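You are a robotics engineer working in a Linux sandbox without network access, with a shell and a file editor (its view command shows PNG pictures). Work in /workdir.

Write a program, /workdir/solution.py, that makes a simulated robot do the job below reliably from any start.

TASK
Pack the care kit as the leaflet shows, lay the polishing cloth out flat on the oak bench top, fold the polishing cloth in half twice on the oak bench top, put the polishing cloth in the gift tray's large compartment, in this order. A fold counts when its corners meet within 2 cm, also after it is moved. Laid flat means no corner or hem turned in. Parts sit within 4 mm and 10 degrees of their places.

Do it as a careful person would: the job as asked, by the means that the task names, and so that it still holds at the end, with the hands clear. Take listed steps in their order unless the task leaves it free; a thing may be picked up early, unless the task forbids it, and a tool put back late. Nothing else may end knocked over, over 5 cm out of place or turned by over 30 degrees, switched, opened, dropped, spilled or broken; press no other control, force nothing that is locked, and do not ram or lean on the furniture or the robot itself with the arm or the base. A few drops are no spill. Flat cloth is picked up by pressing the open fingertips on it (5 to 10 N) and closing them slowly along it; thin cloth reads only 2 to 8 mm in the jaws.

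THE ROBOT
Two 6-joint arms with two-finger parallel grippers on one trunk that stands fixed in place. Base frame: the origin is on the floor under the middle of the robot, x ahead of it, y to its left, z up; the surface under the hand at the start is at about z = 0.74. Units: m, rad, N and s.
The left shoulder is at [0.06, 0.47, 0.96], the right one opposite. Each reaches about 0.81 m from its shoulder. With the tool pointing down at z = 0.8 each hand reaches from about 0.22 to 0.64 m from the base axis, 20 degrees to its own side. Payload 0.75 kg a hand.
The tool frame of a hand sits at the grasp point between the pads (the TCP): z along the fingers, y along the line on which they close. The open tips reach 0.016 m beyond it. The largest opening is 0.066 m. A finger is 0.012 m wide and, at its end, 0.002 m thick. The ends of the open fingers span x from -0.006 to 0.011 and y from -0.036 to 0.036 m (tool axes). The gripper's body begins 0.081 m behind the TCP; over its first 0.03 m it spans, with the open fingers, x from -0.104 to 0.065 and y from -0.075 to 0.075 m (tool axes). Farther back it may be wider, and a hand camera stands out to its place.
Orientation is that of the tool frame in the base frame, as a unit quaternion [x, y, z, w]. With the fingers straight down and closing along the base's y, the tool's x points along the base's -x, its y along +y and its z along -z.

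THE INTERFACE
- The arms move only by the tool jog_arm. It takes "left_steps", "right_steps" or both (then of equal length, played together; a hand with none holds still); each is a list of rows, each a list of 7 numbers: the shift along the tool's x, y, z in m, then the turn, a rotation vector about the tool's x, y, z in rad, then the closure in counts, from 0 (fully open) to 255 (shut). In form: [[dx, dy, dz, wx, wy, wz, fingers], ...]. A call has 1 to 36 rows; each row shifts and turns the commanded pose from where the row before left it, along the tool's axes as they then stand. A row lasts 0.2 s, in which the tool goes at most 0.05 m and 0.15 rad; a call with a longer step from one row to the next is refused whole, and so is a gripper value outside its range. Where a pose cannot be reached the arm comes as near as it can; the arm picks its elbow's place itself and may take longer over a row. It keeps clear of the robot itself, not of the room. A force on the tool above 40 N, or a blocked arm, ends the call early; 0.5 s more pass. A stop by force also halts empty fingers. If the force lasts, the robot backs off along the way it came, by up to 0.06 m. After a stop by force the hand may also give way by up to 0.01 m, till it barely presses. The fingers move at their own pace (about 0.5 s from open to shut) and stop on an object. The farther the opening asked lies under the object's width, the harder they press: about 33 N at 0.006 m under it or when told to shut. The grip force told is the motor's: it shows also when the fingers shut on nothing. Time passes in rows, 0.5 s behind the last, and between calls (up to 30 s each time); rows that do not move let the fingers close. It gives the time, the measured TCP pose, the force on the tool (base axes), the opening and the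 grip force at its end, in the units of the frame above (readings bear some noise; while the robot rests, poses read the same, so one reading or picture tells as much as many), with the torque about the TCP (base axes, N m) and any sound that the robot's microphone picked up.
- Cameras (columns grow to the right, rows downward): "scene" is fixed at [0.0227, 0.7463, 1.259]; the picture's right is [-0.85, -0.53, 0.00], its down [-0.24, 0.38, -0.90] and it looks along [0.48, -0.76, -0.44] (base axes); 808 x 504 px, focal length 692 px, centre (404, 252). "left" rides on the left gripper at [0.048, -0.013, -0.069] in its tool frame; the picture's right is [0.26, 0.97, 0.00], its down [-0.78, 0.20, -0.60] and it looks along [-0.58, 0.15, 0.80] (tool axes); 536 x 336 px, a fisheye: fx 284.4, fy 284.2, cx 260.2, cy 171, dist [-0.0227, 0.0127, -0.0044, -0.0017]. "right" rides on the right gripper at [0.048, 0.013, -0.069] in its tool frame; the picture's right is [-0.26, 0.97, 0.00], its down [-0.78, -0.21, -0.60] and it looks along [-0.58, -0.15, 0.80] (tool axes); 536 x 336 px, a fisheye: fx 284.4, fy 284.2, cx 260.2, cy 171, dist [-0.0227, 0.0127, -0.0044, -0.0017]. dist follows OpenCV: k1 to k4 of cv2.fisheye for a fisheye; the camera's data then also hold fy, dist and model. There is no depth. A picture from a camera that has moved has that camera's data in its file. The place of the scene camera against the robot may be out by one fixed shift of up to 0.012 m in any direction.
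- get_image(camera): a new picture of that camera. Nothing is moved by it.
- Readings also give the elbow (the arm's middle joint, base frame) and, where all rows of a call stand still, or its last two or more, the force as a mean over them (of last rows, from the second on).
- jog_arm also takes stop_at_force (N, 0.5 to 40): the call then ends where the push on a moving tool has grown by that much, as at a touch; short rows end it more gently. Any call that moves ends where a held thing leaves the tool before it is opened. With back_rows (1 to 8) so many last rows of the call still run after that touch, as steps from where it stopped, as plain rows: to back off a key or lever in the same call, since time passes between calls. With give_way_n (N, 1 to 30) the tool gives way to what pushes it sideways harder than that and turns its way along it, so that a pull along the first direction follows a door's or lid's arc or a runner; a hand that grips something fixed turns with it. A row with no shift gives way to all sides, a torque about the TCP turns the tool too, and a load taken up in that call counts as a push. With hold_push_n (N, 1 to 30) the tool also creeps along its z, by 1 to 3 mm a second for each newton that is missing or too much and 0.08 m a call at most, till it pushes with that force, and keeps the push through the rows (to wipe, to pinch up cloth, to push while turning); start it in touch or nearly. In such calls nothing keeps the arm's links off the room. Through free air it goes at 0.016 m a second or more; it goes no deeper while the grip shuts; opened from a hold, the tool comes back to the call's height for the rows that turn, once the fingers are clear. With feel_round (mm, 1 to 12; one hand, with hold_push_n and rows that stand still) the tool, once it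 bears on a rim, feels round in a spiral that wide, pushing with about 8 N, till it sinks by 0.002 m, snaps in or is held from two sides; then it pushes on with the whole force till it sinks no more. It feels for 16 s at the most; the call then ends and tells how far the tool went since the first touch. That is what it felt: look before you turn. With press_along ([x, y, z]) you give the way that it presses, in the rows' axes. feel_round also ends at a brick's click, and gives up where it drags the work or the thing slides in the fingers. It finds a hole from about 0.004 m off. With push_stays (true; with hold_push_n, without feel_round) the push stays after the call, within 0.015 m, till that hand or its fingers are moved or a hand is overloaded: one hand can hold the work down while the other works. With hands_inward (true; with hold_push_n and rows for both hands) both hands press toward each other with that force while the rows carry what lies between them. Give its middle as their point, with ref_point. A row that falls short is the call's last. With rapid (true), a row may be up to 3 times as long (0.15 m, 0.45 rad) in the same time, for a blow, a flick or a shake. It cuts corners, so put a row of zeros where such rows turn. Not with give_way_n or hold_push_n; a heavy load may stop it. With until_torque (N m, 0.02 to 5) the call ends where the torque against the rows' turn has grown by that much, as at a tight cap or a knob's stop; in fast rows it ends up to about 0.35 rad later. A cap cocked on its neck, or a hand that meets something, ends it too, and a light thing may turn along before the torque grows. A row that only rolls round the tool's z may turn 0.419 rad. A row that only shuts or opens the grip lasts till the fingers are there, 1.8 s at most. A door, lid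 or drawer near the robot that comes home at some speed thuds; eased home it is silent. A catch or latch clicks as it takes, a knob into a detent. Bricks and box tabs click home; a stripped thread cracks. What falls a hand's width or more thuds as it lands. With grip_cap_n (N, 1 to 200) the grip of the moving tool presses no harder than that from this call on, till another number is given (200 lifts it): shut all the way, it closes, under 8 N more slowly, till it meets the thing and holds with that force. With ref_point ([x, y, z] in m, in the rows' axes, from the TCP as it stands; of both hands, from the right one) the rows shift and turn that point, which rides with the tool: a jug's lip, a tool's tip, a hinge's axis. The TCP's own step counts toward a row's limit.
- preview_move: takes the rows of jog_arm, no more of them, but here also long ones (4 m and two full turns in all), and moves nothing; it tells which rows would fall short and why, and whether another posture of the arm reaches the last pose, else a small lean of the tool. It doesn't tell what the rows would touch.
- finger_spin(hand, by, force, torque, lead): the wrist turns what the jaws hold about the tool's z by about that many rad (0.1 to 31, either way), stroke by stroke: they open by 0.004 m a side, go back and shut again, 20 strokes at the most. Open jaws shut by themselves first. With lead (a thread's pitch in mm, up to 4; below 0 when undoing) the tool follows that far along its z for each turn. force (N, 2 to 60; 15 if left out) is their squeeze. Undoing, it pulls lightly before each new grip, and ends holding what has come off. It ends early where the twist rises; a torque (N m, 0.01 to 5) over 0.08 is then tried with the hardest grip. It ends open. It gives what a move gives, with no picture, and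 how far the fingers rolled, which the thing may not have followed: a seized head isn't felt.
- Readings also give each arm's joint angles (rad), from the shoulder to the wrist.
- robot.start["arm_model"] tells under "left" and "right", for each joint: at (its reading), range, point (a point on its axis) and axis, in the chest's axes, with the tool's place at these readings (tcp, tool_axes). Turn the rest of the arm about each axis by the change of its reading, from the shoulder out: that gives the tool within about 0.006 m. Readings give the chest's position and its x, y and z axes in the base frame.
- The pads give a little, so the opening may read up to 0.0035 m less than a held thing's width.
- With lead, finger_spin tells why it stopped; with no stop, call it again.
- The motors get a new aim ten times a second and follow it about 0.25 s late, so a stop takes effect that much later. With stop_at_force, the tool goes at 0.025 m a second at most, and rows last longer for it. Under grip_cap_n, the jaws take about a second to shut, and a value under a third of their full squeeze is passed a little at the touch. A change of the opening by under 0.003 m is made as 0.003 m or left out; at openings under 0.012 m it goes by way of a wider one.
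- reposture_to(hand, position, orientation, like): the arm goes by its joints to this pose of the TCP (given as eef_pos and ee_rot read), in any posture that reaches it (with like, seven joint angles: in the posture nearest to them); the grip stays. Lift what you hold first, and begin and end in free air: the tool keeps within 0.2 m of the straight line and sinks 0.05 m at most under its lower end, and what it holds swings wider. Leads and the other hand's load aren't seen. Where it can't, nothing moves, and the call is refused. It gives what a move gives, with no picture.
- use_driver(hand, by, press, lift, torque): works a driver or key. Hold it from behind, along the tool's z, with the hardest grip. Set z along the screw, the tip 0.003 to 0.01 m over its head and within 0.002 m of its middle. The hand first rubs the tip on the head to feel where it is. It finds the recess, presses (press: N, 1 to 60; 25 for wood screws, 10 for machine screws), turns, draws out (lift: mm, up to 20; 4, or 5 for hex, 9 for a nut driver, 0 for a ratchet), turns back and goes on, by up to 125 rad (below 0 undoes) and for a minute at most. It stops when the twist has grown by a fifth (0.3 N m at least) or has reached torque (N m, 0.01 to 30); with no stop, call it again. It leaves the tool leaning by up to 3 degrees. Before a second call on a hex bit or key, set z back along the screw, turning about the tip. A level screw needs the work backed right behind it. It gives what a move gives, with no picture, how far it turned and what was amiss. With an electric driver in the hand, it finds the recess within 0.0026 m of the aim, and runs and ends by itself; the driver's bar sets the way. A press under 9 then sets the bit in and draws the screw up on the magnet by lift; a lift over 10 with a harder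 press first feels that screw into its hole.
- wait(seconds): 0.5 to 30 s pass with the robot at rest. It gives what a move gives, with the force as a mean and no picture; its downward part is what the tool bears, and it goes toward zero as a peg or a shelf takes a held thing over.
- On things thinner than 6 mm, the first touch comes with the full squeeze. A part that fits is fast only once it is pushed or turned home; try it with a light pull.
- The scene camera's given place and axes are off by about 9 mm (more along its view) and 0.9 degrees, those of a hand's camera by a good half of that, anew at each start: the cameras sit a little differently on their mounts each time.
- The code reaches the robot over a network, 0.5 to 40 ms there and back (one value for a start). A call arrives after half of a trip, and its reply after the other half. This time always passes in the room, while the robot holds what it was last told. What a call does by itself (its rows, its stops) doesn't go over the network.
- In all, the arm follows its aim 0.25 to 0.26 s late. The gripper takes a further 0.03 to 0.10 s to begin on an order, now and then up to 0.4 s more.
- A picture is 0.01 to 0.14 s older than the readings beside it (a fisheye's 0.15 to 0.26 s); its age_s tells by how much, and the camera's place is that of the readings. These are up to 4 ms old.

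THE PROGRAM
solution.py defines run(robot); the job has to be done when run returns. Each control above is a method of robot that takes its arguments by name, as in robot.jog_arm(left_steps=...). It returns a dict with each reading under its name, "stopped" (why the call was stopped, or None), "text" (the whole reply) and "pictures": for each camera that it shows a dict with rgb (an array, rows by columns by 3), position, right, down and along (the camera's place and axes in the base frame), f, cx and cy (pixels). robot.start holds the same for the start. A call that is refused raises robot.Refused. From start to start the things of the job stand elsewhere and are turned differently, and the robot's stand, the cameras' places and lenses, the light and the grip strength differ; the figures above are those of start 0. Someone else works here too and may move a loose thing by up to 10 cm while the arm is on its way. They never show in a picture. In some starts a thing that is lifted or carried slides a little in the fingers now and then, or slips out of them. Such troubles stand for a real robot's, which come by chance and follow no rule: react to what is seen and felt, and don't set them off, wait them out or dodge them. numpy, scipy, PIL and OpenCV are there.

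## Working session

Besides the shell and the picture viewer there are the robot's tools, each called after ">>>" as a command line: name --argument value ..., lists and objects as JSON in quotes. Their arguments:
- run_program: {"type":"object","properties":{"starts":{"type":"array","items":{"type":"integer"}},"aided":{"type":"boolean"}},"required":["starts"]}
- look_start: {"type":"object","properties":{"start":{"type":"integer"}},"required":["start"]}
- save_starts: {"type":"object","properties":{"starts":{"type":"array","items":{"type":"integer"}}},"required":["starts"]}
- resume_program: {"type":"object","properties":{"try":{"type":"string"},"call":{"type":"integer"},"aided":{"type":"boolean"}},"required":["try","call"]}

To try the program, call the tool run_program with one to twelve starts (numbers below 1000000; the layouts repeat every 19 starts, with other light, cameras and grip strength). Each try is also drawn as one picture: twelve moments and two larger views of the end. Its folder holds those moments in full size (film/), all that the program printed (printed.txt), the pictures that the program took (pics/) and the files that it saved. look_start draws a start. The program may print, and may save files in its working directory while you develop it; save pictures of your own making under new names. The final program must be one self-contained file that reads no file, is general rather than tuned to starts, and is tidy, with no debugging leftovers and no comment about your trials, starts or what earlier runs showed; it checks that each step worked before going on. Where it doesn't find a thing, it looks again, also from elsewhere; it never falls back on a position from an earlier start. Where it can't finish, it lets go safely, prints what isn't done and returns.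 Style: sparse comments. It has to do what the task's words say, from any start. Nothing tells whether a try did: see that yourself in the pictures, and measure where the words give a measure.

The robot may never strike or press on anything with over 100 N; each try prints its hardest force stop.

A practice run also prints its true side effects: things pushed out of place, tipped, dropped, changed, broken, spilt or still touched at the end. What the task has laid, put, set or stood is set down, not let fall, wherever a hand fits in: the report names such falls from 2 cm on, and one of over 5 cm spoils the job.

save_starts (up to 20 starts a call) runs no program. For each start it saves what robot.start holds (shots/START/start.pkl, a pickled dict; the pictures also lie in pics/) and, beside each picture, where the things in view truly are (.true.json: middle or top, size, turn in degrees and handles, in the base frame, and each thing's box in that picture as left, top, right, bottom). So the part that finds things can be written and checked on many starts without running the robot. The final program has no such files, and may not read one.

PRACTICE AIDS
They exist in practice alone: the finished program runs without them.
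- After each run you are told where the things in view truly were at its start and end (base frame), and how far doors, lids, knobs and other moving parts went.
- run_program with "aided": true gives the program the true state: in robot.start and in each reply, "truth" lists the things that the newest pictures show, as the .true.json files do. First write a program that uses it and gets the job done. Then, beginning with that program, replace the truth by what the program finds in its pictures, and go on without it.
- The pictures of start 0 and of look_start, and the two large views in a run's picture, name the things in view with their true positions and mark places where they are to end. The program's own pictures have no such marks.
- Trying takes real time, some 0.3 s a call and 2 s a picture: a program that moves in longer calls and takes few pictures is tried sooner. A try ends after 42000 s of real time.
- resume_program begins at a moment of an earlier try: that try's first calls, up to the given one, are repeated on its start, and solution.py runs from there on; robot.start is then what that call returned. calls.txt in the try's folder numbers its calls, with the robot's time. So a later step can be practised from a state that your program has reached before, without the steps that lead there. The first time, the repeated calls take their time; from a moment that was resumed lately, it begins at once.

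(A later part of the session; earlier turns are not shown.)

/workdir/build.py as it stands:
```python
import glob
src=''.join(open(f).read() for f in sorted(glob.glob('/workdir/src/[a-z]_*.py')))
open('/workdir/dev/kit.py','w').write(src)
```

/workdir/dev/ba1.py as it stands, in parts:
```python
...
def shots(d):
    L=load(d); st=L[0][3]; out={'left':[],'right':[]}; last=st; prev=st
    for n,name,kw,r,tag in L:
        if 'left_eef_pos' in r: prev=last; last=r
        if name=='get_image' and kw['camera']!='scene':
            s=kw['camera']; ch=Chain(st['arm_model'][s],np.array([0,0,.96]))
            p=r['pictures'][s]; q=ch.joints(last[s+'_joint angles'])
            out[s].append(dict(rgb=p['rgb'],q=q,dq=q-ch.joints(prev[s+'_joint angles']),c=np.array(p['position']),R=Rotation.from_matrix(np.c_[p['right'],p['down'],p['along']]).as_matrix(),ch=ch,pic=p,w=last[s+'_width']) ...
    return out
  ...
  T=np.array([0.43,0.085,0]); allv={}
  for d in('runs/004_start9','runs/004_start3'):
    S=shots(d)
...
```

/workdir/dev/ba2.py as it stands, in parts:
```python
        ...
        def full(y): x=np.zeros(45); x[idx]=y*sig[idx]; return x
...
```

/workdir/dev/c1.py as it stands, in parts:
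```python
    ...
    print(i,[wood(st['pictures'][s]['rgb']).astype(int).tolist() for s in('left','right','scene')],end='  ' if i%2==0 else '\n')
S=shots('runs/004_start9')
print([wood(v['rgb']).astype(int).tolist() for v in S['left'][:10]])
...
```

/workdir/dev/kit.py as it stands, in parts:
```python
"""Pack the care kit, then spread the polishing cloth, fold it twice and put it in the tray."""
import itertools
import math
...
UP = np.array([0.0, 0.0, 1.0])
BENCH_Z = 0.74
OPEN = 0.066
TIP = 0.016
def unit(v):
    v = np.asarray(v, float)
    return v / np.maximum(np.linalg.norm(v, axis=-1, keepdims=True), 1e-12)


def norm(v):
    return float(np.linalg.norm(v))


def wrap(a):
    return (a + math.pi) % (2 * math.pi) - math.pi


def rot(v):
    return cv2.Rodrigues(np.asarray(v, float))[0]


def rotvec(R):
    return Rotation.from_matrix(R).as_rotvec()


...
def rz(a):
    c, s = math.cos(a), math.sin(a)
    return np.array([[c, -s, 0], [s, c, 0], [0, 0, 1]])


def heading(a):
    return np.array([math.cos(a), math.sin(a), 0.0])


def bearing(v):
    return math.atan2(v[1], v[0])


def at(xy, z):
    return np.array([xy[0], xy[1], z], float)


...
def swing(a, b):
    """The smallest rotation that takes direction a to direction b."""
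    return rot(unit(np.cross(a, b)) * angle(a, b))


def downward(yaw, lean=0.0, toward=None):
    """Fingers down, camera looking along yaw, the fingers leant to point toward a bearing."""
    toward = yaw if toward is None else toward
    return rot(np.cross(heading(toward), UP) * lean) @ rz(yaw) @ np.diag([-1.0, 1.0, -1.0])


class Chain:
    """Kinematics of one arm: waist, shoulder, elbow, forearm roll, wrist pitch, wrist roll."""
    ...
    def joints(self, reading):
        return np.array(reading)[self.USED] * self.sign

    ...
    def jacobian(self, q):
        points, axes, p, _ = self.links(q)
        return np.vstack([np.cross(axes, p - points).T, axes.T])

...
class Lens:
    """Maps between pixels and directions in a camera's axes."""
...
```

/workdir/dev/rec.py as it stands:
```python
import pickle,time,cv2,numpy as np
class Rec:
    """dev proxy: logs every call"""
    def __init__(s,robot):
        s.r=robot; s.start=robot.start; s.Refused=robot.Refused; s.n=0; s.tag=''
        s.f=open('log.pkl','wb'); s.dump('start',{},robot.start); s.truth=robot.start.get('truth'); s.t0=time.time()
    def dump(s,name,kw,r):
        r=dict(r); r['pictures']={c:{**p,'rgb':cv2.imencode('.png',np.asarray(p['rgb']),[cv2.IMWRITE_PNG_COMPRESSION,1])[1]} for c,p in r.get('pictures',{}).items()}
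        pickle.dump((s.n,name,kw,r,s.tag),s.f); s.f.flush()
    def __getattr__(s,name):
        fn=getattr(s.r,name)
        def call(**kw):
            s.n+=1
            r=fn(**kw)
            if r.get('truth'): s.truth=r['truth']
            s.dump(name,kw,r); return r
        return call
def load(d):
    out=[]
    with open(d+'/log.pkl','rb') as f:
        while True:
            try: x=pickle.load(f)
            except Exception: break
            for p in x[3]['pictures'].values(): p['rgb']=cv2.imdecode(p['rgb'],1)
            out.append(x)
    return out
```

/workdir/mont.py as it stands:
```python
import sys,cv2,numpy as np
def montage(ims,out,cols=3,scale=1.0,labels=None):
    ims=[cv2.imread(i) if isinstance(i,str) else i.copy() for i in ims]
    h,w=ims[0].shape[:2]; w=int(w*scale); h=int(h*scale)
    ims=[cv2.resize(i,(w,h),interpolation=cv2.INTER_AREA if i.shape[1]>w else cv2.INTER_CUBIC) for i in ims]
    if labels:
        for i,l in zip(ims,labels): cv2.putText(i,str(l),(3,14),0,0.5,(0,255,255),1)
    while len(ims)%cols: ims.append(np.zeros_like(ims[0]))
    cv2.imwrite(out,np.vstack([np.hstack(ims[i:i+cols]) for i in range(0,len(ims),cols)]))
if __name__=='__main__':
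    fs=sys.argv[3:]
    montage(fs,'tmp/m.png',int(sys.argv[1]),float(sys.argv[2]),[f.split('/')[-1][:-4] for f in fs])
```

View /workdir/tmp/m.png

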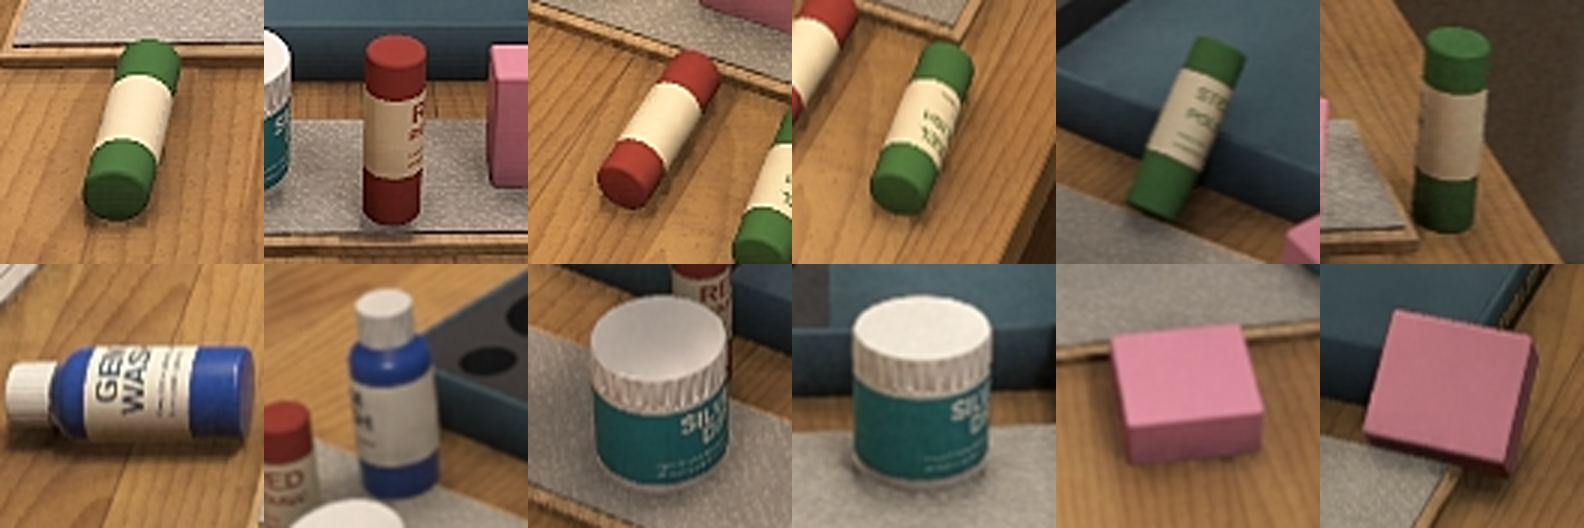

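```bash
cd /workdir; cat >> src/b_view.py <<'E'


def sample(image, uv, mode=cv2.INTER_LINEAR):
    """The image's values at any array of pixel places."""
    flat = np.asarray(uv, np.float32).reshape(-1, 2)
    padded = np.vstack([flat, np.zeros((1024 - len(flat) % 1024, 2), np.float32)])
    values = cv2.remap(image, padded.reshape(-1, 1024, 2), None, mode)
    return values.reshape((-1,) + image.shape[2:])[:len(flat)].reshape(np.shape(uv)[:-1] + image.shape[2:])


def is_wood(c):
    r, g, b = c[..., 0], c[..., 1], c[..., 2]
    return (r > 1.65 * b) & (g > 0.56 * r) & (g < 0.86 * r) & (g > 1.2 * b) & (r > 55)


def is_tray(c):
    r, g, b = c[..., 0], c[..., 1], c[..., 2]
    return (b > 1.15 * r + 3) & (b > 1.0 * g) & (b < 1.4 * g) & (g > 1.1 * r) & (r > 0.42 * b)


def finger_section(width, side, depth):
    """The corners of a finger's cross-section at a depth from its tip, in tool axes."""
    near, far = 0.0084 + 0.208 * depth, -0.0013 - 0.345 * depth
    inner, outer = width / 2 - 0.0004 + 0.095 * depth, width / 2 + 0.0013 + 0.4 * depth
    return np.array([[x, side * y, TIP - depth] for x in (near, far) for y in (inner, outer)])


def finger_edges(width):
    """Points, directions and outward normals along the fingers' outline as their camera sees it."""
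    rows = []
    for side in (-1, 1):
        tip, back = finger_section(width, side, 0.0), finger_section(width, side, 0.03)
        for a, b, out, count in ((tip[1], back[1], [1, side, 0], 14), (tip[2], back[2], [-0.3, -side, 0], 14),
                                 (tip[0], tip[2], [0, -side, 0.3], 6)):
            rows += [(a + (b - a) * t, b - a, out) for t in np.linspace(0.12, 0.88, count)]
    return tuple(np.array(rows, float).transpose(1, 0, 2))


class View:
    """A picture with the best known pose of the camera that took it."""

    def __init__(self, picture, lens, arm=None):
        self.lens, self.arm = lens, arm
        self.rgb = np.asarray(picture["rgb"], np.float32)
        if arm is None:
            self.c = np.array(picture["position"], float)
            self.R = np.column_stack([picture[k] for k in ("right", "down", "along")])
            self.rgb = self.rgb * self.gains(np.ones(3, np.float32))
            self.clear = np.ones(lens.shape, np.uint8)
        else:
            self.q, self.width = arm.q.copy(), arm.width
            arm.gains = self.gains(arm.gains)
            self.rgb = self.rgb * arm.gains
            self.update()

    def gains(self, before):
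        """Channel gains that give the bench its usual colour."""
        coarse = self.rgb[::4, ::4]
        wood = coarse[is_wood(coarse * before) & (coarse[..., 0] > 90)]
        if len(wood) < 400:
            return before
        level = np.percentile(wood[:, 0], 70)
        return (np.array([175, 125, 76]) / np.median(wood / wood[:, :1], 0) / level).astype(np.float32)

    def update(self):
        self.c, self.R = self.arm.camera(self.q)
        self.clear = self.arm.clear_pixels(self.width)

    def pixels(self, points, pose=None):
        c, R = pose or (self.c, self.R)
        return self.lens.pixels((np.asarray(points) - c) @ R)

    def rays(self, uv):
        return self.lens.rays(uv) @ self.R.T

    def on_plane(self, uv, z):
        d = self.rays(uv)
        return self.c + d * ((z - self.c[2]) / np.minimum(d[..., 2:], -0.02))

    def sees(self, points):
        return sample(self.clear, self.pixels(points), cv2.INTER_NEAREST) > 0

    def normals(self, points, along, outward, pose=None):
        uv = self.pixels(points, pose)
        t = unit(self.pixels(points + 1e-4 * unit(along), pose) - uv)
        n = np.stack([-t[..., 1], t[..., 0]], -1)
        out = self.pixels(points + 1e-4 * unit(outward), pose) - uv
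        return uv, n * np.sign((out * n).sum(-1, keepdims=True))

    def find_edges(self, uv, n, reach, level, accept, clear=None):
        """Looks along each normal for a rise of `level`; gives which were found, and where."""
        steps = np.arange(-reach - 3, reach + 3.1, 0.5)
        places = uv[:, None] + n[:, None] * steps[:, None]
        colours = sample(self.rgb, places, cv2.INTER_CUBIC)
        free = sample(self.clear if clear is None else clear, places, cv2.INTER_NEAREST) > 0
        values = level(colours)
        rise, steps = values[:, 8:-4] - values[:, 4:-8], steps[6:-6]
        good = accept(colours[:, 1:-11], colours[:, 11:-1], rise) & free[:, 1:-11] & free[:, 11:-1]
        good &= (rise >= np.roll(rise, 1, 1)) & (rise > np.roll(rise, -1, 1))
        good[:, [0, -1]] = False
        k = np.argmax(good * rise * np.exp(-(steps / reach) ** 2), 1).clip(1, len(steps) - 2)
        i = np.arange(len(k))
        a, b, c = rise[i, k - 1], rise[i, k], rise[i, k + 1]
        shift = steps[k] + 0.25 * (a - c) / np.minimum(a - 2 * b + c, -1e-3)
        return good[i, k], uv + n * shift[:, None]


class Plan:
    """A grid over part of the bench, to lay pictures out on."""

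    def __init__(self, low, high, cell):
        self.low, self.cell = np.array(low, float), cell
        self.xy = np.dstack(np.meshgrid(*[np.arange(a, b, cell) for a, b in zip(low, high)]))
        self.shape = self.xy.shape[:2]

    def lay(self, view, z):
        """A view's colours on the plane at height z, and where it sees that plane."""
        uv = view.pixels(np.dstack([self.xy, np.full(self.shape, z)]))
        return sample(view.rgb, uv), sample(view.clear, uv, cv2.INTER_NEAREST) > 0

    def cells(self, points):
        return (np.asarray(points)[..., :2] - self.low) / self.cell

    def places(self, cells):
        return self.low + np.asarray(cells) * self.cell

    def fill(self, polygon):
        mask = np.zeros(self.shape, np.uint8)
        return cv2.fillPoly(mask, [np.round(self.cells(polygon) * 8).astype(np.int32)], 1, shift=3) > 0


def disc(radius):
    return cv2.getStructuringElement(cv2.MORPH_ELLIPSE, (2 * radius + 1,) * 2)


def morph(mask, operation, radius):
    return cv2.morphologyEx(mask.astype(np.uint8), operation, disc(radius)) > 0


def largest(mask):
    count, labels, stats, _ = cv2.connectedComponentsWithStats(mask.astype(np.uint8))
    return labels == 1 + np.argmax(stats[1:, cv2.CC_STAT_AREA]) if count > 1 else mask > 0


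def rectangle(centre, yaw, half):
    signs = np.array([[-1, -1], [1, -1], [1, 1], [-1, 1]])
    return np.asarray(centre)[:2] + (signs * half) @ rz(yaw)[:2, :2].T
E
cat > src/c_arm.py <<'E'


class Trouble(Exception):
    """A step cannot go on as planned."""


class Arm:
    """One arm and its camera. `errors` holds joint offsets, joint sag, and the camera's shift and turn."""
    SPREAD = np.array([0.03, 0.015, 0.015, 0.06, 0.03, 0.02] + [0.002, 0.002, 0.002] + [0.005] * 3 + [0.006] * 3)
    LAG = np.array([0.0015, 0.017, 0.007, 0.002, 0.0035, 0.002])

    def __init__(self, start, side):
        self.side = side
        self.chain = Chain(start["arm_model"][side], np.array(start["chest position"]))
        self.outward = math.copysign(1.0, self.chain.shoulder[1])
        self.errors = np.zeros(len(self.SPREAD))
        self.read(start)
        self.rest()
        self.opening = OPEN
        picture, (p, R) = start["pictures"][side], self.chain.pose(self.q)
        axes = np.column_stack([picture[k] for k in ("right", "down", "along")])
        self.nominal_mount = R.T @ (picture["position"] - p), Rotation.from_matrix(R.T @ axes).as_matrix()
        self.lens, self.gains = Lens(picture), np.ones(3, np.float32)

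    def read(self, reply):
        q = self.chain.joints(reply[self.side + "_joint angles"])
        miss = np.array(reply[self.side + "_eef_pos"]) - self.chain.pose(q)[0]
        J = self.chain.jacobian(q)[:3]
        self.q = q + J.T @ np.linalg.solve(J @ J.T + 0.01 * np.eye(3), miss)
        self.width = reply[self.side + "_width"]
        self.force = np.array(reply[self.side + "_ft_force"])

    def rest(self):
        """Takes the measured pose as the commanded one."""
        self.goal, self.lead, self.command = self.q.copy(), np.zeros(6), self.chain.pose(self.q)

    def offsets(self, q, errors):
        bend = np.array([0, math.sin(q[1] + self.chain.crook), math.sin(q[1] + q[2]) - 1, math.sin(q[3]), 0, 0])
        return errors[:6] + bend * np.r_[0, errors[6:9], 0, 0]

    def pose(self, q=None, errors=None):
        q = self.q if q is None else q
        return self.chain.pose(q + self.offsets(q, self.errors if errors is None else errors))

    def aim(self):
        return self.pose(self.goal)

    def solve(self, p, R, near=None, slack=0.0):
        q = self.chain.solve(p, R, near, slack)
        return None if q is None else q - self.offsets(q, self.errors)

    def mount(self, errors=None):
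        e = self.errors if errors is None else errors
        return self.nominal_mount[0] + e[9:12], rot(e[12:15]) @ self.nominal_mount[1]

    def camera(self, q, errors=None):
        (p, R), (m, M) = self.pose(q, errors), self.mount(errors)
        return p + R @ m, R @ M

    def clear_pixels(self, width):
        """The part of the hand camera's picture that its own fingers leave free."""
        clear = (self.lens.grid[..., 2] > 0.5).astype(np.uint8)
        clear[[0, -1]] = clear[:, [0, -1]] = 0
        m, M = self.mount()
        for side in (-1, 1):
            tip, middle, back = (finger_section(width, side, d) for d in (0.0, 0.046, 0.075))
            bulge = np.array([[0, 0, 0], [0, side * 0.014, 0]] * 2)
            for solid in (np.vstack([tip, middle]), np.vstack([middle + bulge, back + bulge * 0.3])):
                t = np.linspace(0, 1, 6)[:, None, None, None]
                points = (solid[:, None] * t + solid[None] * (1 - t)).reshape(-1, 3)
                hull = cv2.convexHull(np.round(self.lens.pixels((points - m) @ M)).astype(np.int32))
                cv2.fillConvexPoly(clear, hull, 0)
        return cv2.erode(clear, disc(2))

    def facing(self, target, distance, R, ray=(-0.3, 0.0, 0.95)):
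        """The tool's place from which its camera has the target ahead of the fingertips."""
        return np.asarray(target, float) - R @ (unit(ray) * distance + self.mount()[0])

    def row(self, q, opening):
        """The jog row to joint angles q; it leads each joint by what its friction holds back."""
        self.lead = np.clip(self.lead + 4 * (q - self.goal), -self.LAG, self.LAG)
        (p0, R0), (p1, R1) = self.command, self.chain.pose(q + self.lead)
        self.goal, self.command, self.opening = q, (p1, R1), opening
        return [*map(float, R0.T @ (p1 - p0)), *map(float, rotvec(R0.T @ R1)), round(255 * (1 - opening / OPEN))]
E
cat > src/e_tray.py <<'E'


class Tray:
    """The gift tray; its x axis runs from the large compartment to the foam with the pockets."""
    HALF = np.array([0.127, 0.11])
    TOP, FLOOR = BENCH_Z + 0.026, BENCH_Z + 0.0055
    FOAM_X, POCKET_X, PLAY = 0.0543, 0.089, 0.0015
    POCKETS = {"rouge stick": (0.0905, 0.01), "silver dip jar": (0.0445, 0.022), "gem wash bottle": (-0.0065, 0.015),
               "buffing block": (-0.05, None), "polish stick": (-0.0895, 0.01)}

    def __init__(self, place):
        self.place = np.array(place, float)
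        rims = [(np.array([self.FOAM_X, y, self.TOP]), heading(0)) for y in np.arange(-0.09, 0.091, 0.008)]
        for y, radius in self.POCKETS.values():
            middle = np.array([self.POCKET_X, y, self.TOP])
            if radius:
                rims += [(middle + heading(a) * (radius + self.PLAY), heading(a))
                         for a in np.arange(0, 2 * math.pi, 0.004 / radius)]
            else:
                rims += [(middle + p, n) for p, n in self.sides(np.array([0.025, 0.011]) + self.PLAY, 0.004)]
        self.rims = np.array(rims).transpose(1, 0, 2)
        self.outline = np.array(self.sides(self.HALF, 0.008)).transpose(1, 0, 2)

    @staticmethod
    def sides(half, step):
        return [(heading(k * math.pi / 2) * half[k % 2] + heading((k + 1) * math.pi / 2) * s, heading(k * math.pi / 2))
                for k in range(4) for s in np.arange(step - half[1 - k % 2], half[1 - k % 2] - step / 2, step)]

    @property
    def yaw(self):
        return self.place[2]

    def world(self, points, place=None):
        place = self.place if place is None else place
        return np.asarray(points) @ rz(place[2]).T + at(place, 0)

    def local(self, points):
        return (np.asarray(points) - at(self.place, 0)) @ rz(self.yaw)

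    def pocket(self, name):
        return self.world([self.POCKET_X, self.POCKETS[name][0], self.FLOOR])

    def footprint(self, margin=0.0):
        return rectangle(self.place, self.yaw, self.HALF + margin)

    @classmethod
    def find(cls, views):
        """A rough place from the colours of the compartment, the foam and the bench round them."""
        plan = Plan((0.05, -0.65), (0.95, 0.8), 0.005)
        blue, other, wood, seen = (np.zeros(plan.shape, np.float32) for _ in range(4))
        for view in views:
            colours, free = plan.lay(view, cls.TOP - 0.005)
            blue += free & is_tray(colours)
            wood += free & is_wood(colours)
            other += free & ~is_tray(colours) & ~is_wood(colours) & (colours.max(-1) < 110)
            seen += free
        blue, other, wood = (m / np.maximum(seen, 1) for m in (blue, other, wood))
        patch, best = Plan((-0.2, -0.2), (0.201, 0.201), plan.cell), (0.0, None)
        for yaw in np.arange(-math.pi, math.pi, math.pi / 36):
            whole = patch.fill(rectangle((0, 0), yaw, cls.HALF))
            foam = whole & (patch.xy @ heading(yaw)[:2] > cls.FOAM_X)
            ring = patch.fill(rectangle((0, 0), yaw, cls.HALF + 0.02)) & ~whole
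            score = sum(cv2.filter2D(image, -1, kernel.astype(np.float32), borderType=cv2.BORDER_CONSTANT)
                        for image, kernel in ((blue - wood, whole & ~foam), (other - wood, foam), (wood - blue, ring)))
            k = np.unravel_index(np.argmax(score), score.shape)
            if score[k] / whole.sum() > best[0]:
                best = score[k] / whole.sum(), (*plan.xy[k], yaw)
        return cls(best[1]) if best[0] > 0.45 else None

    def match(self, view, reach):
        """Model points with the pixels and normals of the edges found for them."""
        turn = rz(self.yaw).T
        points, out = self.outline
        wall_seen = ((self.local(view.c) - points) * out).sum(1) > 0
        points = points + UP * np.where(wall_seen, BENCH_Z, self.TOP)[:, None]
        uv, n = view.normals(self.world(points), np.cross(UP, out) @ turn, out @ turn)
        good, uv = view.find_edges(uv, n, reach, lambda c: c[..., 0], lambda a, b, rise: (
            (rise > 18) & (a[..., 2] > 0.9 * a[..., 0]) & (a[..., 0] < 110) & is_wood(b)))
        found = [(points[good], (uv - 0.35 * n)[good], n[good])]
        if reach <= 8:
            points, out = self.rims
            uv, n = view.normals(self.world(points), np.cross(UP, out) @ turn, out @ turn)
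            wall_seen = ((uv - view.pixels(self.world(points) - 0.02 * UP)) * n).sum(1) > 5
            good, uv = view.find_edges(uv, n, reach, lambda c: c.mean(-1), lambda a, b, rise: (
                (rise > 8) & (a.max(-1) < 60) & (b.max(-1) < 125) & (np.ptp(b, axis=-1) < 22)))
            good &= wall_seen
            found.append((points[good], (uv + 0.2 * n)[good], n[good]))
        return tuple(np.concatenate(column) for column in zip(*found))

    def misses(self, view, match, place=None, pose=None):
        points, uv, n = match
        return ((view.pixels(self.world(points, place), pose) - uv) * n).sum(1)


def robust_fit(residuals, count, scale=0.6, rounds=30):
    """Least squares over parameters that are each expected within about one of zero."""
    def weighted(x):
        r = residuals(x) / scale
        return np.concatenate([np.sign(r) * np.sqrt(np.log1p(r * r)), x])
    return least_squares(weighted, np.zeros(count), method="lm", diff_step=1e-4, max_nfev=rounds * count).x


def match_fingers(arm, views):
    """Finds the open fingers in the hand's pictures and sets the camera's mount by them."""
    view = copy.copy(views[0])
    view.rgb = np.median([v.rgb for v in views], 0) if len(views) > 2 else np.max([v.rgb for v in views], 0)
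    points, along, out = finger_edges(view.width)
    m, M = arm.nominal_mount
    shifts = np.array(list(itertools.product(np.arange(-0.014, 0.0141, 0.002), repeat=3)))
    uv, n = view.normals(points - shifts[:, None], along, out, (m, M))
    grey = view.rgb.mean(-1).clip(35, 75)
    arm.errors[9:12] = shifts[np.argmax((sample(grey, uv + 4 * n) - sample(grey, uv - 4 * n)).sum(1))]
    arm.errors[12:] = 0
    for reach in (7, 3):
        uv, n = view.normals(points, along, out, arm.mount())
        good, uv = view.find_edges(uv, n, reach, lambda c: c.mean(-1),
                                   lambda a, b, rise: (rise > 14) & (a.mean(-1) < 60), np.ones_like(view.clear))

        def misses(errors, match=(points[good], uv[good], n[good])):
            return ((view.pixels(match[0], arm.mount(errors)) - match[1]) * match[2]).sum(1)
        start = arm.errors.copy()
        arm.errors[9:12] += 0.003 * robust_fit(lambda x: misses(start + np.r_[[0] * 9, 0.003 * x, 0, 0, 0]), 3)
    return misses


def calibrate(tray, views, fingers, reaches):
    """Fits the arms' errors and the tray's place to the tray's edges in all the views."""
    arms, size = list(fingers), len(Arm.SPREAD)
    for reach in reaches:
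        matches = [tray.match(view, reach) for view in views]

        def unpack(x):
            errors = {arm: x[3 + i * size:3 + (i + 1) * size] * Arm.SPREAD for i, arm in enumerate(arms)}
            return tray.place + x[:3] * [0.03, 0.03, 0.1], errors

        def residuals(x):
            place, errors = unpack(x)
            r = [tray.misses(v, m, place, v.arm.camera(v.q, errors[v.arm])) for v, m in zip(views, matches)]
            r = np.concatenate(r) / max(0.6, reach / 8)
            f = np.concatenate([fingers[arm](errors[arm]) for arm in arms]) / 0.4
            return np.concatenate([0.5 * np.sign(r) * np.sqrt(np.log1p(r * r)), np.arctan(f), x])
        start = np.concatenate([np.zeros(3)] + [arm.errors / Arm.SPREAD for arm in arms])
        tray.place, errors = unpack(least_squares(residuals, start, max_nfev=12).x)
        for arm in arms:
            arm.errors = errors[arm]
        for view in views:
            view.update()
    return [float(np.mean(np.abs(tray.misses(v, m)) < 1.5)) * min(1.0, len(m[0]) / 60) if len(m[0]) else 0.0
            for v, m in zip(views, matches)]
E
sed -i 's/^import itertools/import copy\nimport itertools/' src/a_geom.py
python3 build.py
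cat > dev/off.py <<'E'
import sys,pickle,time,glob,json; sys.path[:0]=['/workdir/dev','/workdir']
from kit import *
from rec import load
from mont import montage
np.set_printoptions(precision=4,suppress=True,linewidth=200)
def replay(d):
    L=load(d); st=L[0][3]; arms={s:Arm(st,s) for s in('left','right')}; V=[]
    for n,name,kw,r,tag in L:
        if 'left_eef_pos' in r:
            for a in arms.values(): a.read(r)
        if name=='get_image' and kw['camera']!='scene':
            a=arms[kw['camera']]; v=View(r['pictures'][a.side],a.lens,a); v.n=n; v.truth=r.get('truth'); v.tag=tag; V.append(v)
    return L,arms,V
def bgr(v): return v.rgb[...,::-1].clip(0,255).astype(np.uint8).copy()
E
cat > dev/t1.py <<'E'
from off import *
out=[]
for d in('runs/004_start9','runs/004_start3'):
    L,arms,V=replay(d)
    use=[v for a in arms.values() for v in [v for v in V if v.arm is a and v.width>.06][1:7]]
    t=time.time()
    fing={a:match_fingers(a,[v for v in use if v.arm is a]) for a in arms.values()}
    for v in use: v.update()
    tray=Tray.find(use[:3]); print(tray.place,time.time()-t)
    print(np.round(calibrate(tray,use,fing,(25,12,6,3)),2),tray.place,time.time()-t)
    for a in arms.values(): print(a.errors)
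    for v in V: v.update()
    print([round(float(np.median(np.abs(tray.misses(v,tray.match(v,4))))),1) for v in V])
    for v in(V[0],V[1],V[23]):
        im=bgr(v); im[v.clear==0]=im[v.clear==0]//2+np.uint8([0,90,0]); out.append(im)
montage(out,'tmp/m.png',3,0.9)
E
python3 dev/t1.py
```

```text
[ 0.43   0.075 -0.   ] 0.7540812492370605
[1.   1.   1.   0.99 1.   0.99 0.88 1.   1.   0.97 0.9  1.  ] [0.4262 0.0861 0.0033] 2.193805694580078
[ 0.004  -0.0129  0.0156  0.0047  0.013   0.0045  0.0008 -0.0003 -0.0002 -0.001  -0.0013 -0.0004 -0.001   0.0018 -0.0115]
[-0.0133 -0.0154  0.0159  0.0315  0.0058 -0.0146  0.0015 -0.0013  0.0005  0.0053 -0.0021 -0.0043 -0.0006  0.0018 -0.004 ]
[0.2, 0.2, 0.5, 0.3, 0.4, 0.2, 0.2, 0.3, 0.4, 0.4, 1.1, 0.3, 0.4, 0.3, 0.7, 0.4, 0.3, 0.4, 0.3, 0.2, 0.4, 0.3, 0.7, 0.6, 0.2, 0.2, 0.2, 0.3, 0.6, 0.3, 0.5, 0.2, 0.3, 0.3, 0.7, 0.3, 0.3, 0.5, 0.5, 0.6, 0.3, 0.9, 0.5, 0.2]
[ 0.44   0.085 -0.   ] 0.7220406532287598
[1.   0.99 1.   1.   1.   0.95 0.92 0.97 1.   1.   0.98 1.  ] [ 0.4318  0.0808 -0.0044] 2.2384378910064697
[ 0.0307 -0.0069  0.003  -0.0876 -0.0042  0.0142 -0.0002 -0.0006  0.0013  0.      0.0025 -0.0023 -0.0103  0.005  -0.0029]
[ 0.0099 -0.0006  0.003  -0.0519  0.0066 -0.0227  0.0014 -0.0008  0.0011 -0.0034 -0.0053  0.0053  0.0072  0.0057  0.0038]
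[0.3, 0.3, 0.4, 0.3, 0.4, 0.2, 0.3, 0.4, 0.6, 0.4, 0.8, 0.2, 0.3, 0.3, 0.5, 0.4, 0.3, 0.4, 0.3, 0.4, 0.2, 0.3, 0.3, 0.3, 0.5, 0.3, 0.3, 0.2, 0.3, 0.2, 0.4, 0.3, 0.3, 0.3, 0.6, 0.2, 0.3, 0.2, 0.4, 0.3, 0.4, 0.2, 0.2, 0.3]
```

View /workdir/tmp/m.png

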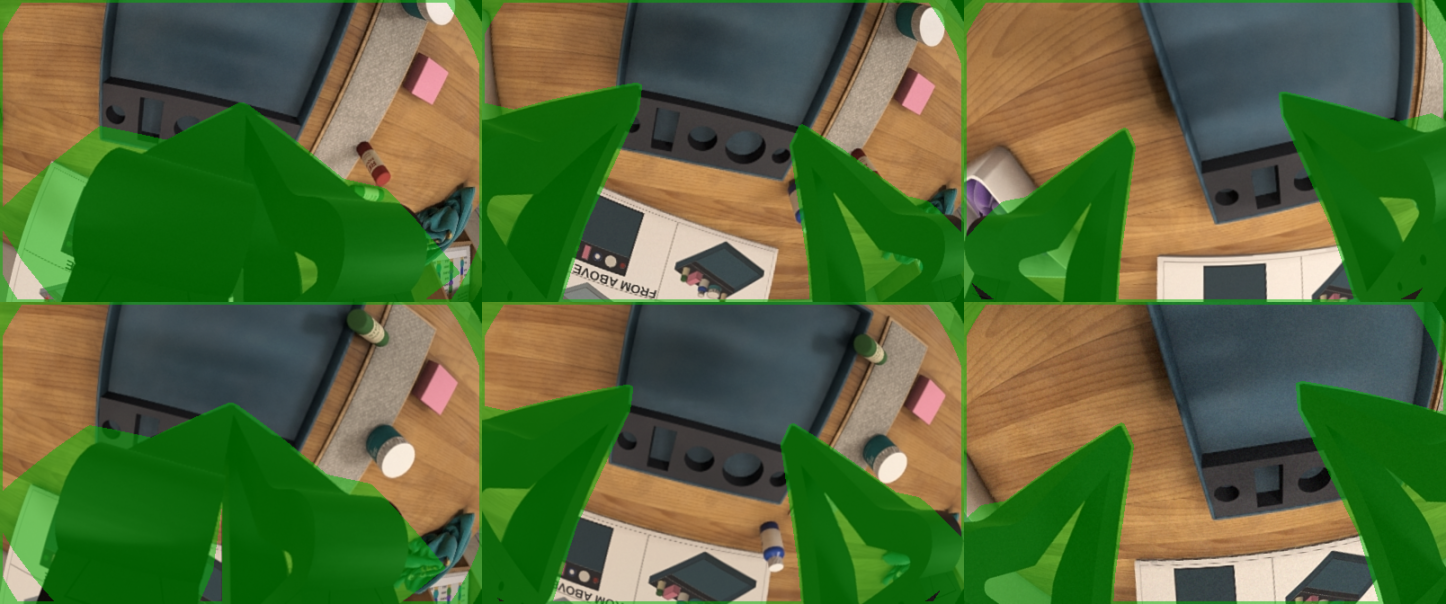

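```bash
cd /workdir; cat > src/d_rig.py <<'E'


class Stopped(Trouble):
    """The robot ended a move early."""


class Rig:
    """Both arms and the cameras."""

    def __init__(self, robot):
        self.robot = robot
        self.left, self.right = self.arms = Arm(robot.start, "left"), Arm(robot.start, "right")
        self.scene_lens = Lens(robot.start["pictures"]["scene"])

    def other(self, arm):
        return self.right if arm is self.left else self.left

    def look(self, arm=None):
        name = arm.side if arm else "scene"
        return View(self.robot.get_image(camera=name)["pictures"][name], arm.lens if arm else self.scene_lens, arm)

    def play(self, rows, trust=0.5, **options):
        """Runs jog rows; `trust` is how much of the miss at the end is put down to the commanded pose."""
        for i in range(0, len(next(iter(rows.values()))), 36):
            try:
                reply = self.robot.jog_arm(**{a.side + "_steps": r[i:i + 36] for a, r in rows.items()}, **options)
            except self.robot.Refused as refusal:
                reply = dict(self.robot.wait(seconds=0.5), stopped=str(refusal))
            for arm in self.arms:
                arm.read(reply)
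            if reply["stopped"]:
                for arm in rows:
                    arm.rest()
                raise Stopped(reply["stopped"])
        for arm in rows:
            arm.command = arm.chain.pose(arm.goal + arm.lead + trust * (arm.q - arm.goal))

    def follow(self, tracks, speed=0.2, opening=None, still=0, **options):
        """Moves along tracks of joint angles, of one length for both arms, at a limited pace."""
        tracks = {a: np.vstack([a.goal] + list(t)) for a, t in tracks.items()}
        cost = 1e-6
        for arm, track in tracks.items():
            poses = [arm.chain.pose(q) for q in track]
            cost = np.maximum(cost, [max(norm(b[0] - a[0]) / min(0.2 * speed, 0.034), norm(rotvec(a[1].T @ b[1])) / 0.1)
                                     for a, b in zip(poses, poses[1:])])
            cost = np.maximum(cost, np.abs(np.diff(track, axis=0)).max(1) / 0.14)
        clock = np.r_[0, np.cumsum(cost)]
        times = np.linspace(0, clock[-1], math.ceil(clock[-1]) + 1)[1:]
        if clock[-1] > 2 and speed > 0.05:
            times = np.r_[times[:-1], clock[-1] - 0.3 * times[0], clock[-1]]
        rows = {}
        for arm, track in tracks.items():
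            steps = np.column_stack([np.interp(times, clock, column) for column in track.T])
            width = arm.opening if opening is None else opening
            rows[arm] = [arm.row(q, width) for q in list(steps) + [steps[-1]] * still]
        self.play(rows, **options)

    def move(self, paths, speed=0.2, **options):
        """Moves tools in straight lines through lists of poses."""
        tracks = {arm: arm.track(poses) for arm, poses in paths.items()}
        if any(track is None for track in tracks.values()):
            raise Trouble("a pose is out of reach")
        self.follow(tracks, speed, **options)

    def settle(self, *arms, within=0.001, tries=4):
        """Takes out what is left between the tools' aims and their readings."""
        for _ in range(tries):
            rows = {}
            for arm in arms:
                if norm(arm.pose()[0] - arm.aim()[0]) > within:
                    goal, arm.goal = arm.goal, arm.q.copy()
                    arm.command = arm.chain.pose(arm.q + arm.lead)
                    rows[arm] = [arm.row(goal, arm.opening)]
            if not rows:
                return
            self.play(rows, trust=0.0)

    def grip(self, arms, opening, rows=1, **options):
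        steps = {a: [a.row(a.goal, w) for w in np.linspace(a.opening, opening, rows + 1)[1:]] for a in arms}
        self.play(steps, trust=0.0, **options)
E
python3 - <<'E'
s=open('src/c_arm.py').read()
s=s.replace('''    def mount(self, errors=None):''','''    def track(self, poses, q=None, pieces=12):
        """Joint angles along straight lines through the poses, or None where the arm cannot follow."""
        q, track = self.goal if q is None else q, []
        p0, R0 = self.pose(q)
        for p, R in poses:
            turn = rotvec(R0.T @ R)
            for t in np.arange(1, pieces + 1) / pieces:
                before, q = q, self.solve(p0 + t * (p - p0), R0 @ rot(turn * t), q)
                if q is None or np.abs(q - before).max() > 1.2:
                    return None
                track.append(q)
            p0, R0 = p, R
        return track

    def mount(self, errors=None):''').replace("self.lead + 4 * (q","self.lead + 10 * (q")
open('src/c_arm.py','w').write(s)
E
cat > dev/common.py <<'E'
import sys,time,pickle,os; sys.path[:0]=['/workdir/dev']
from kit import *
from rec import Rec
np.set_printoptions(precision=4,suppress=True,linewidth=200)
def viewpoint(arm,target,dist,toward,slant,yaw=None,ray=(-0.35,0,0.94)):
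    best=None
    for relax in (0,.15,.3,.45,.6):
        v=unit(heading(toward)*math.sin(slant)-UP*math.cos(slant)+relax*unit(at(target-arm.chain.shoulder,0)))
        for y in np.arange(-3,3.1,.25):
            R=downward(y); R=swing(R@unit(ray),v)@R
            p=arm.facing(target,dist,R,ray); q=arm.solve(p,R,None,0.005)
            if q is None or abs(q[3])>1.4 or p[2]<0.85: continue
            c=relax*8+(np.abs(q-arm.goal).max() if yaw is None else 2*abs(wrap(y-yaw)))
            if best is None or c<best[0]: best=(c,q)
    return best[1]
def quickcal(rig):
    T=np.array([0.43,0.085,0.76]); views=[]
    for arm in rig.arms:
        s=arm.outward; o=rig.other(arm)
        rig.follow({o:[o.solve(np.array([.33,-.36*s,1.02]),downward(0))]})
        for dist,tw,sl,yaw in((.36,0,.35,0),(.24,0,.5,-.3*s),(.22,-1.2*s,.6,-1.2*s),(.33,-1.2*s,.2,-1.7*s),(.25,.5*s,.45,.6*s)):
            rig.follow({arm:[viewpoint(arm,T,dist,tw,sl,yaw)]},still=1); views.append(rig.look(arm))
    fing={a:match_fingers(a,[v for v in views if v.arm is a]) for a in rig.arms}
    for v in views: v.update()
    tray=Tray.find(views[:2]+views[5:7]); q=calibrate(tray,views,fing,(25,12,6,3))
    return tray,q
def save(rig,tray,name):
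    pickle.dump(([a.__dict__ for a in rig.arms],tray.place),open('/workdir/tmp/'+name+'.pkl','wb'))
def restore(rig,name):
    ds,pl=pickle.load(open('/workdir/tmp/'+name+'.pkl','rb'))
    for a,d in zip(rig.arms,ds): a.__dict__.update(d)
    return Tray(pl)
E
python3 build.py; cat > solution.py <<'E'
import sys; sys.path[:0]=['/workdir/dev']
from common import *
def run(robot):
    robot=Rec(robot); f=open('log.txt','w',buffering=1)
    rig=Rig(robot); A=rig.right; Lf=rig.left
    def cloth(): return [t for t in robot.truth if t['name']=='polishing cloth'][0]
    def show(tag):
        c=cloth()
        print(robot.n,round(time.time()-robot.t0),tag,A.pose()[0],((A.pose()[0]-A.aim()[0])*1000).round(1),A.width,A.force,c['own_corners'],c['lies_open'],file=f)
    def pics(*cs):
        for c in cs: robot.get_image(camera=c)
    tray,q=quickcal(rig); print(tray.place,np.round(q,2),A.errors,Lf.errors,file=f); save(rig,tray,'cal0'); print('saved',robot.n,file=f)
    c=np.array(cloth()['own_corners'][1]); m=np.array(cloth()['centre'])
    d=unit(at(m-c,0)); g=c+d*0.035
    R=downward(bearing(d)+math.pi/2)
    rig.move({A:[(at(g,0.95),R),(at(g,0.85),R)]},opening=0.04); show('above')
    for i in range(4): rig.settle(A,within=0.0003,tries=1); print(((A.pose()[0]-A.aim()[0])*1000).round(1),file=f)
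    pics('right')
    rig.move({A:[(at(g,0.772),R)]},0.08); show('low'); pics('right')
    rig.grip([A],0.04,6,hold_push_n=5); show('push')
    rig.grip([A],0,8,hold_push_n=5); show('closed'); pics('right'); A.rest()
    rig.move({A:[(at(g,0.9),R)]},0.1); show('up'); pics('scene')
    rig.move({A:[(at(g,1.17),downward(0.3,0.5))]},0.12); show('up'); pics('scene')
    rig.move({A:[(np.array([0.58,-0.16,1.17]),downward(0.3,0.7))]},0.12); show('over'); pics('scene')
    rig.move({A:[(np.array([0.30,-0.16,0.80]),downward(0.3,0)),(np.array([0.28,-0.16,0.77]),downward(0.3,0))]},0.12); show('laid'); pics('scene')
    rig.grip([A],OPEN)
    rig.move({A:[(np.array([0.33,-0.16,1.0]),downward(0.,0))]});pics('scene','right'); show('done')
E
```

```text
(no output)
```

>>> run_program --starts '[0]' --aided true

```text
start 0: the program crashed; ended at 69 s after 44 calls; force stops 0; side effects: care cloth is still touched; picture: runs/006_start0/film.png
truly, at the start (base frame, m): silver dip jar middle [0.445, 0.251, 0.772], turned 136.0 degrees; gem wash bottle middle [0.594, 0.18, 0.755], turned -173.0 degrees; rouge stick middle [0.316, 0.266, 0.78], turned 77.0 degrees; polish stick middle [0.387, 0.24, 0.78], turned 2.0 degrees; buffing block middle [0.367, 0.295, 0.771], turned 167.0 degrees; polishing cloth middle [0.572, -0.428, 0.759], its own corners [[0.676, -0.353, 0.781], [0.496, -0.334, 0.745], [0.464, -0.491, 0.745], [0.646, -0.5, 0.747]], 40% lying open; oak bench top top [0.645, 0.085, 0.74], turned -90.0 degrees; gift tray's large compartment top [0.396, 0.085, 0.745], turned -90.0 degrees; care goods board middle [0.44, 0.265, 0.744], turned -90.0 degrees; gift tray middle [0.43, 0.085, 0.753], turned -90.0 degrees; care kit leaflet middle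 [0.77, 0.198, 0.873], turned -87.0 degrees
truly, at the end (base frame, m): silver dip jar middle [0.445, 0.251, 0.772], turned 136.0 degrees; gem wash bottle middle [0.594, 0.18, 0.755], turned -173.0 degrees; rouge stick middle [0.316, 0.266, 0.78], turned 77.0 degrees; polish stick middle [0.387, 0.24, 0.78], turned 2.0 degrees; buffing block middle [0.367, 0.295, 0.771], turned 167.0 degrees; polishing cloth middle [0.373, -0.183, 0.755], its own corners [[0.445, -0.121, 0.747], [0.291, -0.158, 0.743], [0.421, -0.226, 0.741], [0.472, -0.138, 0.746]], 29% lying open; oak bench top top [0.645, 0.085, 0.74], turned -90.0 degrees; gift tray's large compartment top [0.396, 0.085, 0.745], turned -90.0 degrees; gift tray middle [0.43, 0.085, 0.753], turned -90.0 degrees; care goods board middle [0.44, 0.265, 0.744], turned -90.0 degrees; small basket middle [0.553, -0.419, 0.77], turned -98.0 degrees
Traceback (most recent call last):
  File "solution.py", line 27, in run
    rig.move({A:[(np.array([0.33,-0.16,1.0]),downward(0.,0))]});pics('scene','right'); show('done')
    ~~~~~~~~^^^^^^^^^^^^^^^^^^^^^^^^^^^^^^^^^^^^^^^^^^^^^^^^^^^
  File "/workdir/dev/kit.py", line 474, in move
    self.follow(tracks, speed, **options)
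    ~~~~~~~~~~~^^^^^^^^^^^^^^^^^^^^^^^^^^
  File "/workdir/dev/kit.py", line 467, in follow
    self.play(rows, **options)
    ~~~~~~~~~^^^^^^^^^^^^^^^^^
  File "/workdir/dev/kit.py", line 445, in play
    raise Stopped(reply["stopped"])
kit.Stopped: row 1 steps farther than a row can; nothing moved
```

```bash
cd /workdir; d=$(ls -d runs/* | tail -1); cat $d/log.txt; python3 mont.py 3 0.9 $(ls $d/pics/*.png | tail -n 9)
```

```text
[0.4334 0.0886 0.0103] [0.97 0.99 0.99 0.94 0.96 0.98 1.   1.   0.99 1.  ] [ 0.0232 -0.002  -0.0032 -0.0352 -0.0367  0.0267  0.0007  0.0001 -0.0015  0.0009 -0.0031 -0.0049 -0.0003 -0.0029 -0.0018] [-0.0198 -0.0056  0.009   0.0769 -0.0171  0.0145 -0.0008 -0.0013 -0.0018  0.0067 -0.0075 -0.0014  0.0065  0.0009 -0.0011]
saved 22
23 32 above [ 0.5159 -0.3589  0.8503] [-2.2  2.3  0.3] 0.04 [2.8 0.8 4.5] [[0.676, -0.353, 0.781], [0.496, -0.334, 0.745], [0.464, -0.491, 0.745], [0.646, -0.5, 0.747]] 0.4
[ 1.1 -0.5 -0.9]
[ 0.   0.5 -1.8]
[-2.7  0.7 -1.5]
[0.9 1.  1.6]
29 38 low [ 0.5226 -0.3615  0.7767] [ 4.6 -0.3  4.7] 0.0399 [2.7 0.9 5.1] [[0.661, -0.343, 0.781], [0.48, -0.331, 0.748], [0.455, -0.492, 0.745], [0.638, -0.491, 0.746]] 0.41
31 43 push [ 0.5211 -0.3618  0.7651] [ 3.1 -0.5 -6.9] 0.0399 [ 1.3 -0.1 10. ] [[0.654, -0.338, 0.781], [0.489, -0.33, 0.748], [0.452, -0.494, 0.745], [0.634, -0.488, 0.745]] 0.39
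32 51 closed [ 0.5215 -0.3617  0.7652] [ 3.5 -0.5 -6.8] 0.0022 [-3.  -0.7 12.2] [[0.651, -0.337, 0.78], [0.497, -0.34, 0.75], [0.451, -0.497, 0.745], [0.634, -0.488, 0.745]] 0.41
34 58 up [ 0.5133 -0.3605  0.8846] [ -4.7   0.7 -15.4] 0.0023 [-0.9 -1.  -7.5] [[0.654, -0.338, 0.765], [0.499, -0.342, 0.846], [0.451, -0.499, 0.745], [0.634, -0.488, 0.745]] 0.41
36 67 up [ 0.5176 -0.3615  1.1652] [-0.4 -0.3 -4.8] 0.0023 [ 0.3 -1.  -6.9] [[0.519, -0.31, 0.94], [0.53, -0.34, 1.132], [0.505, -0.412, 0.929], [0.493, -0.331, 0.835]] 0.13
38 75 over [ 0.5832 -0.1608  1.1665] [ 3.2 -0.7 -3.5] 0.0023 [-11.2  -8.7  -7.6] [[0.6, -0.091, 0.948], [0.601, -0.138, 1.137], [0.603, -0.224, 0.933], [0.554, -0.138, 0.84]] 0.15
40 86 laid [ 0.2825 -0.16    0.769 ] [ 2.5 -0.  -1. ] 0.0023 [1.7 2.4 4.6] [[0.446, -0.122, 0.747], [0.289, -0.148, 0.742], [0.421, -0.226, 0.741], [0.472, -0.138, 0.746]] 0.28
```

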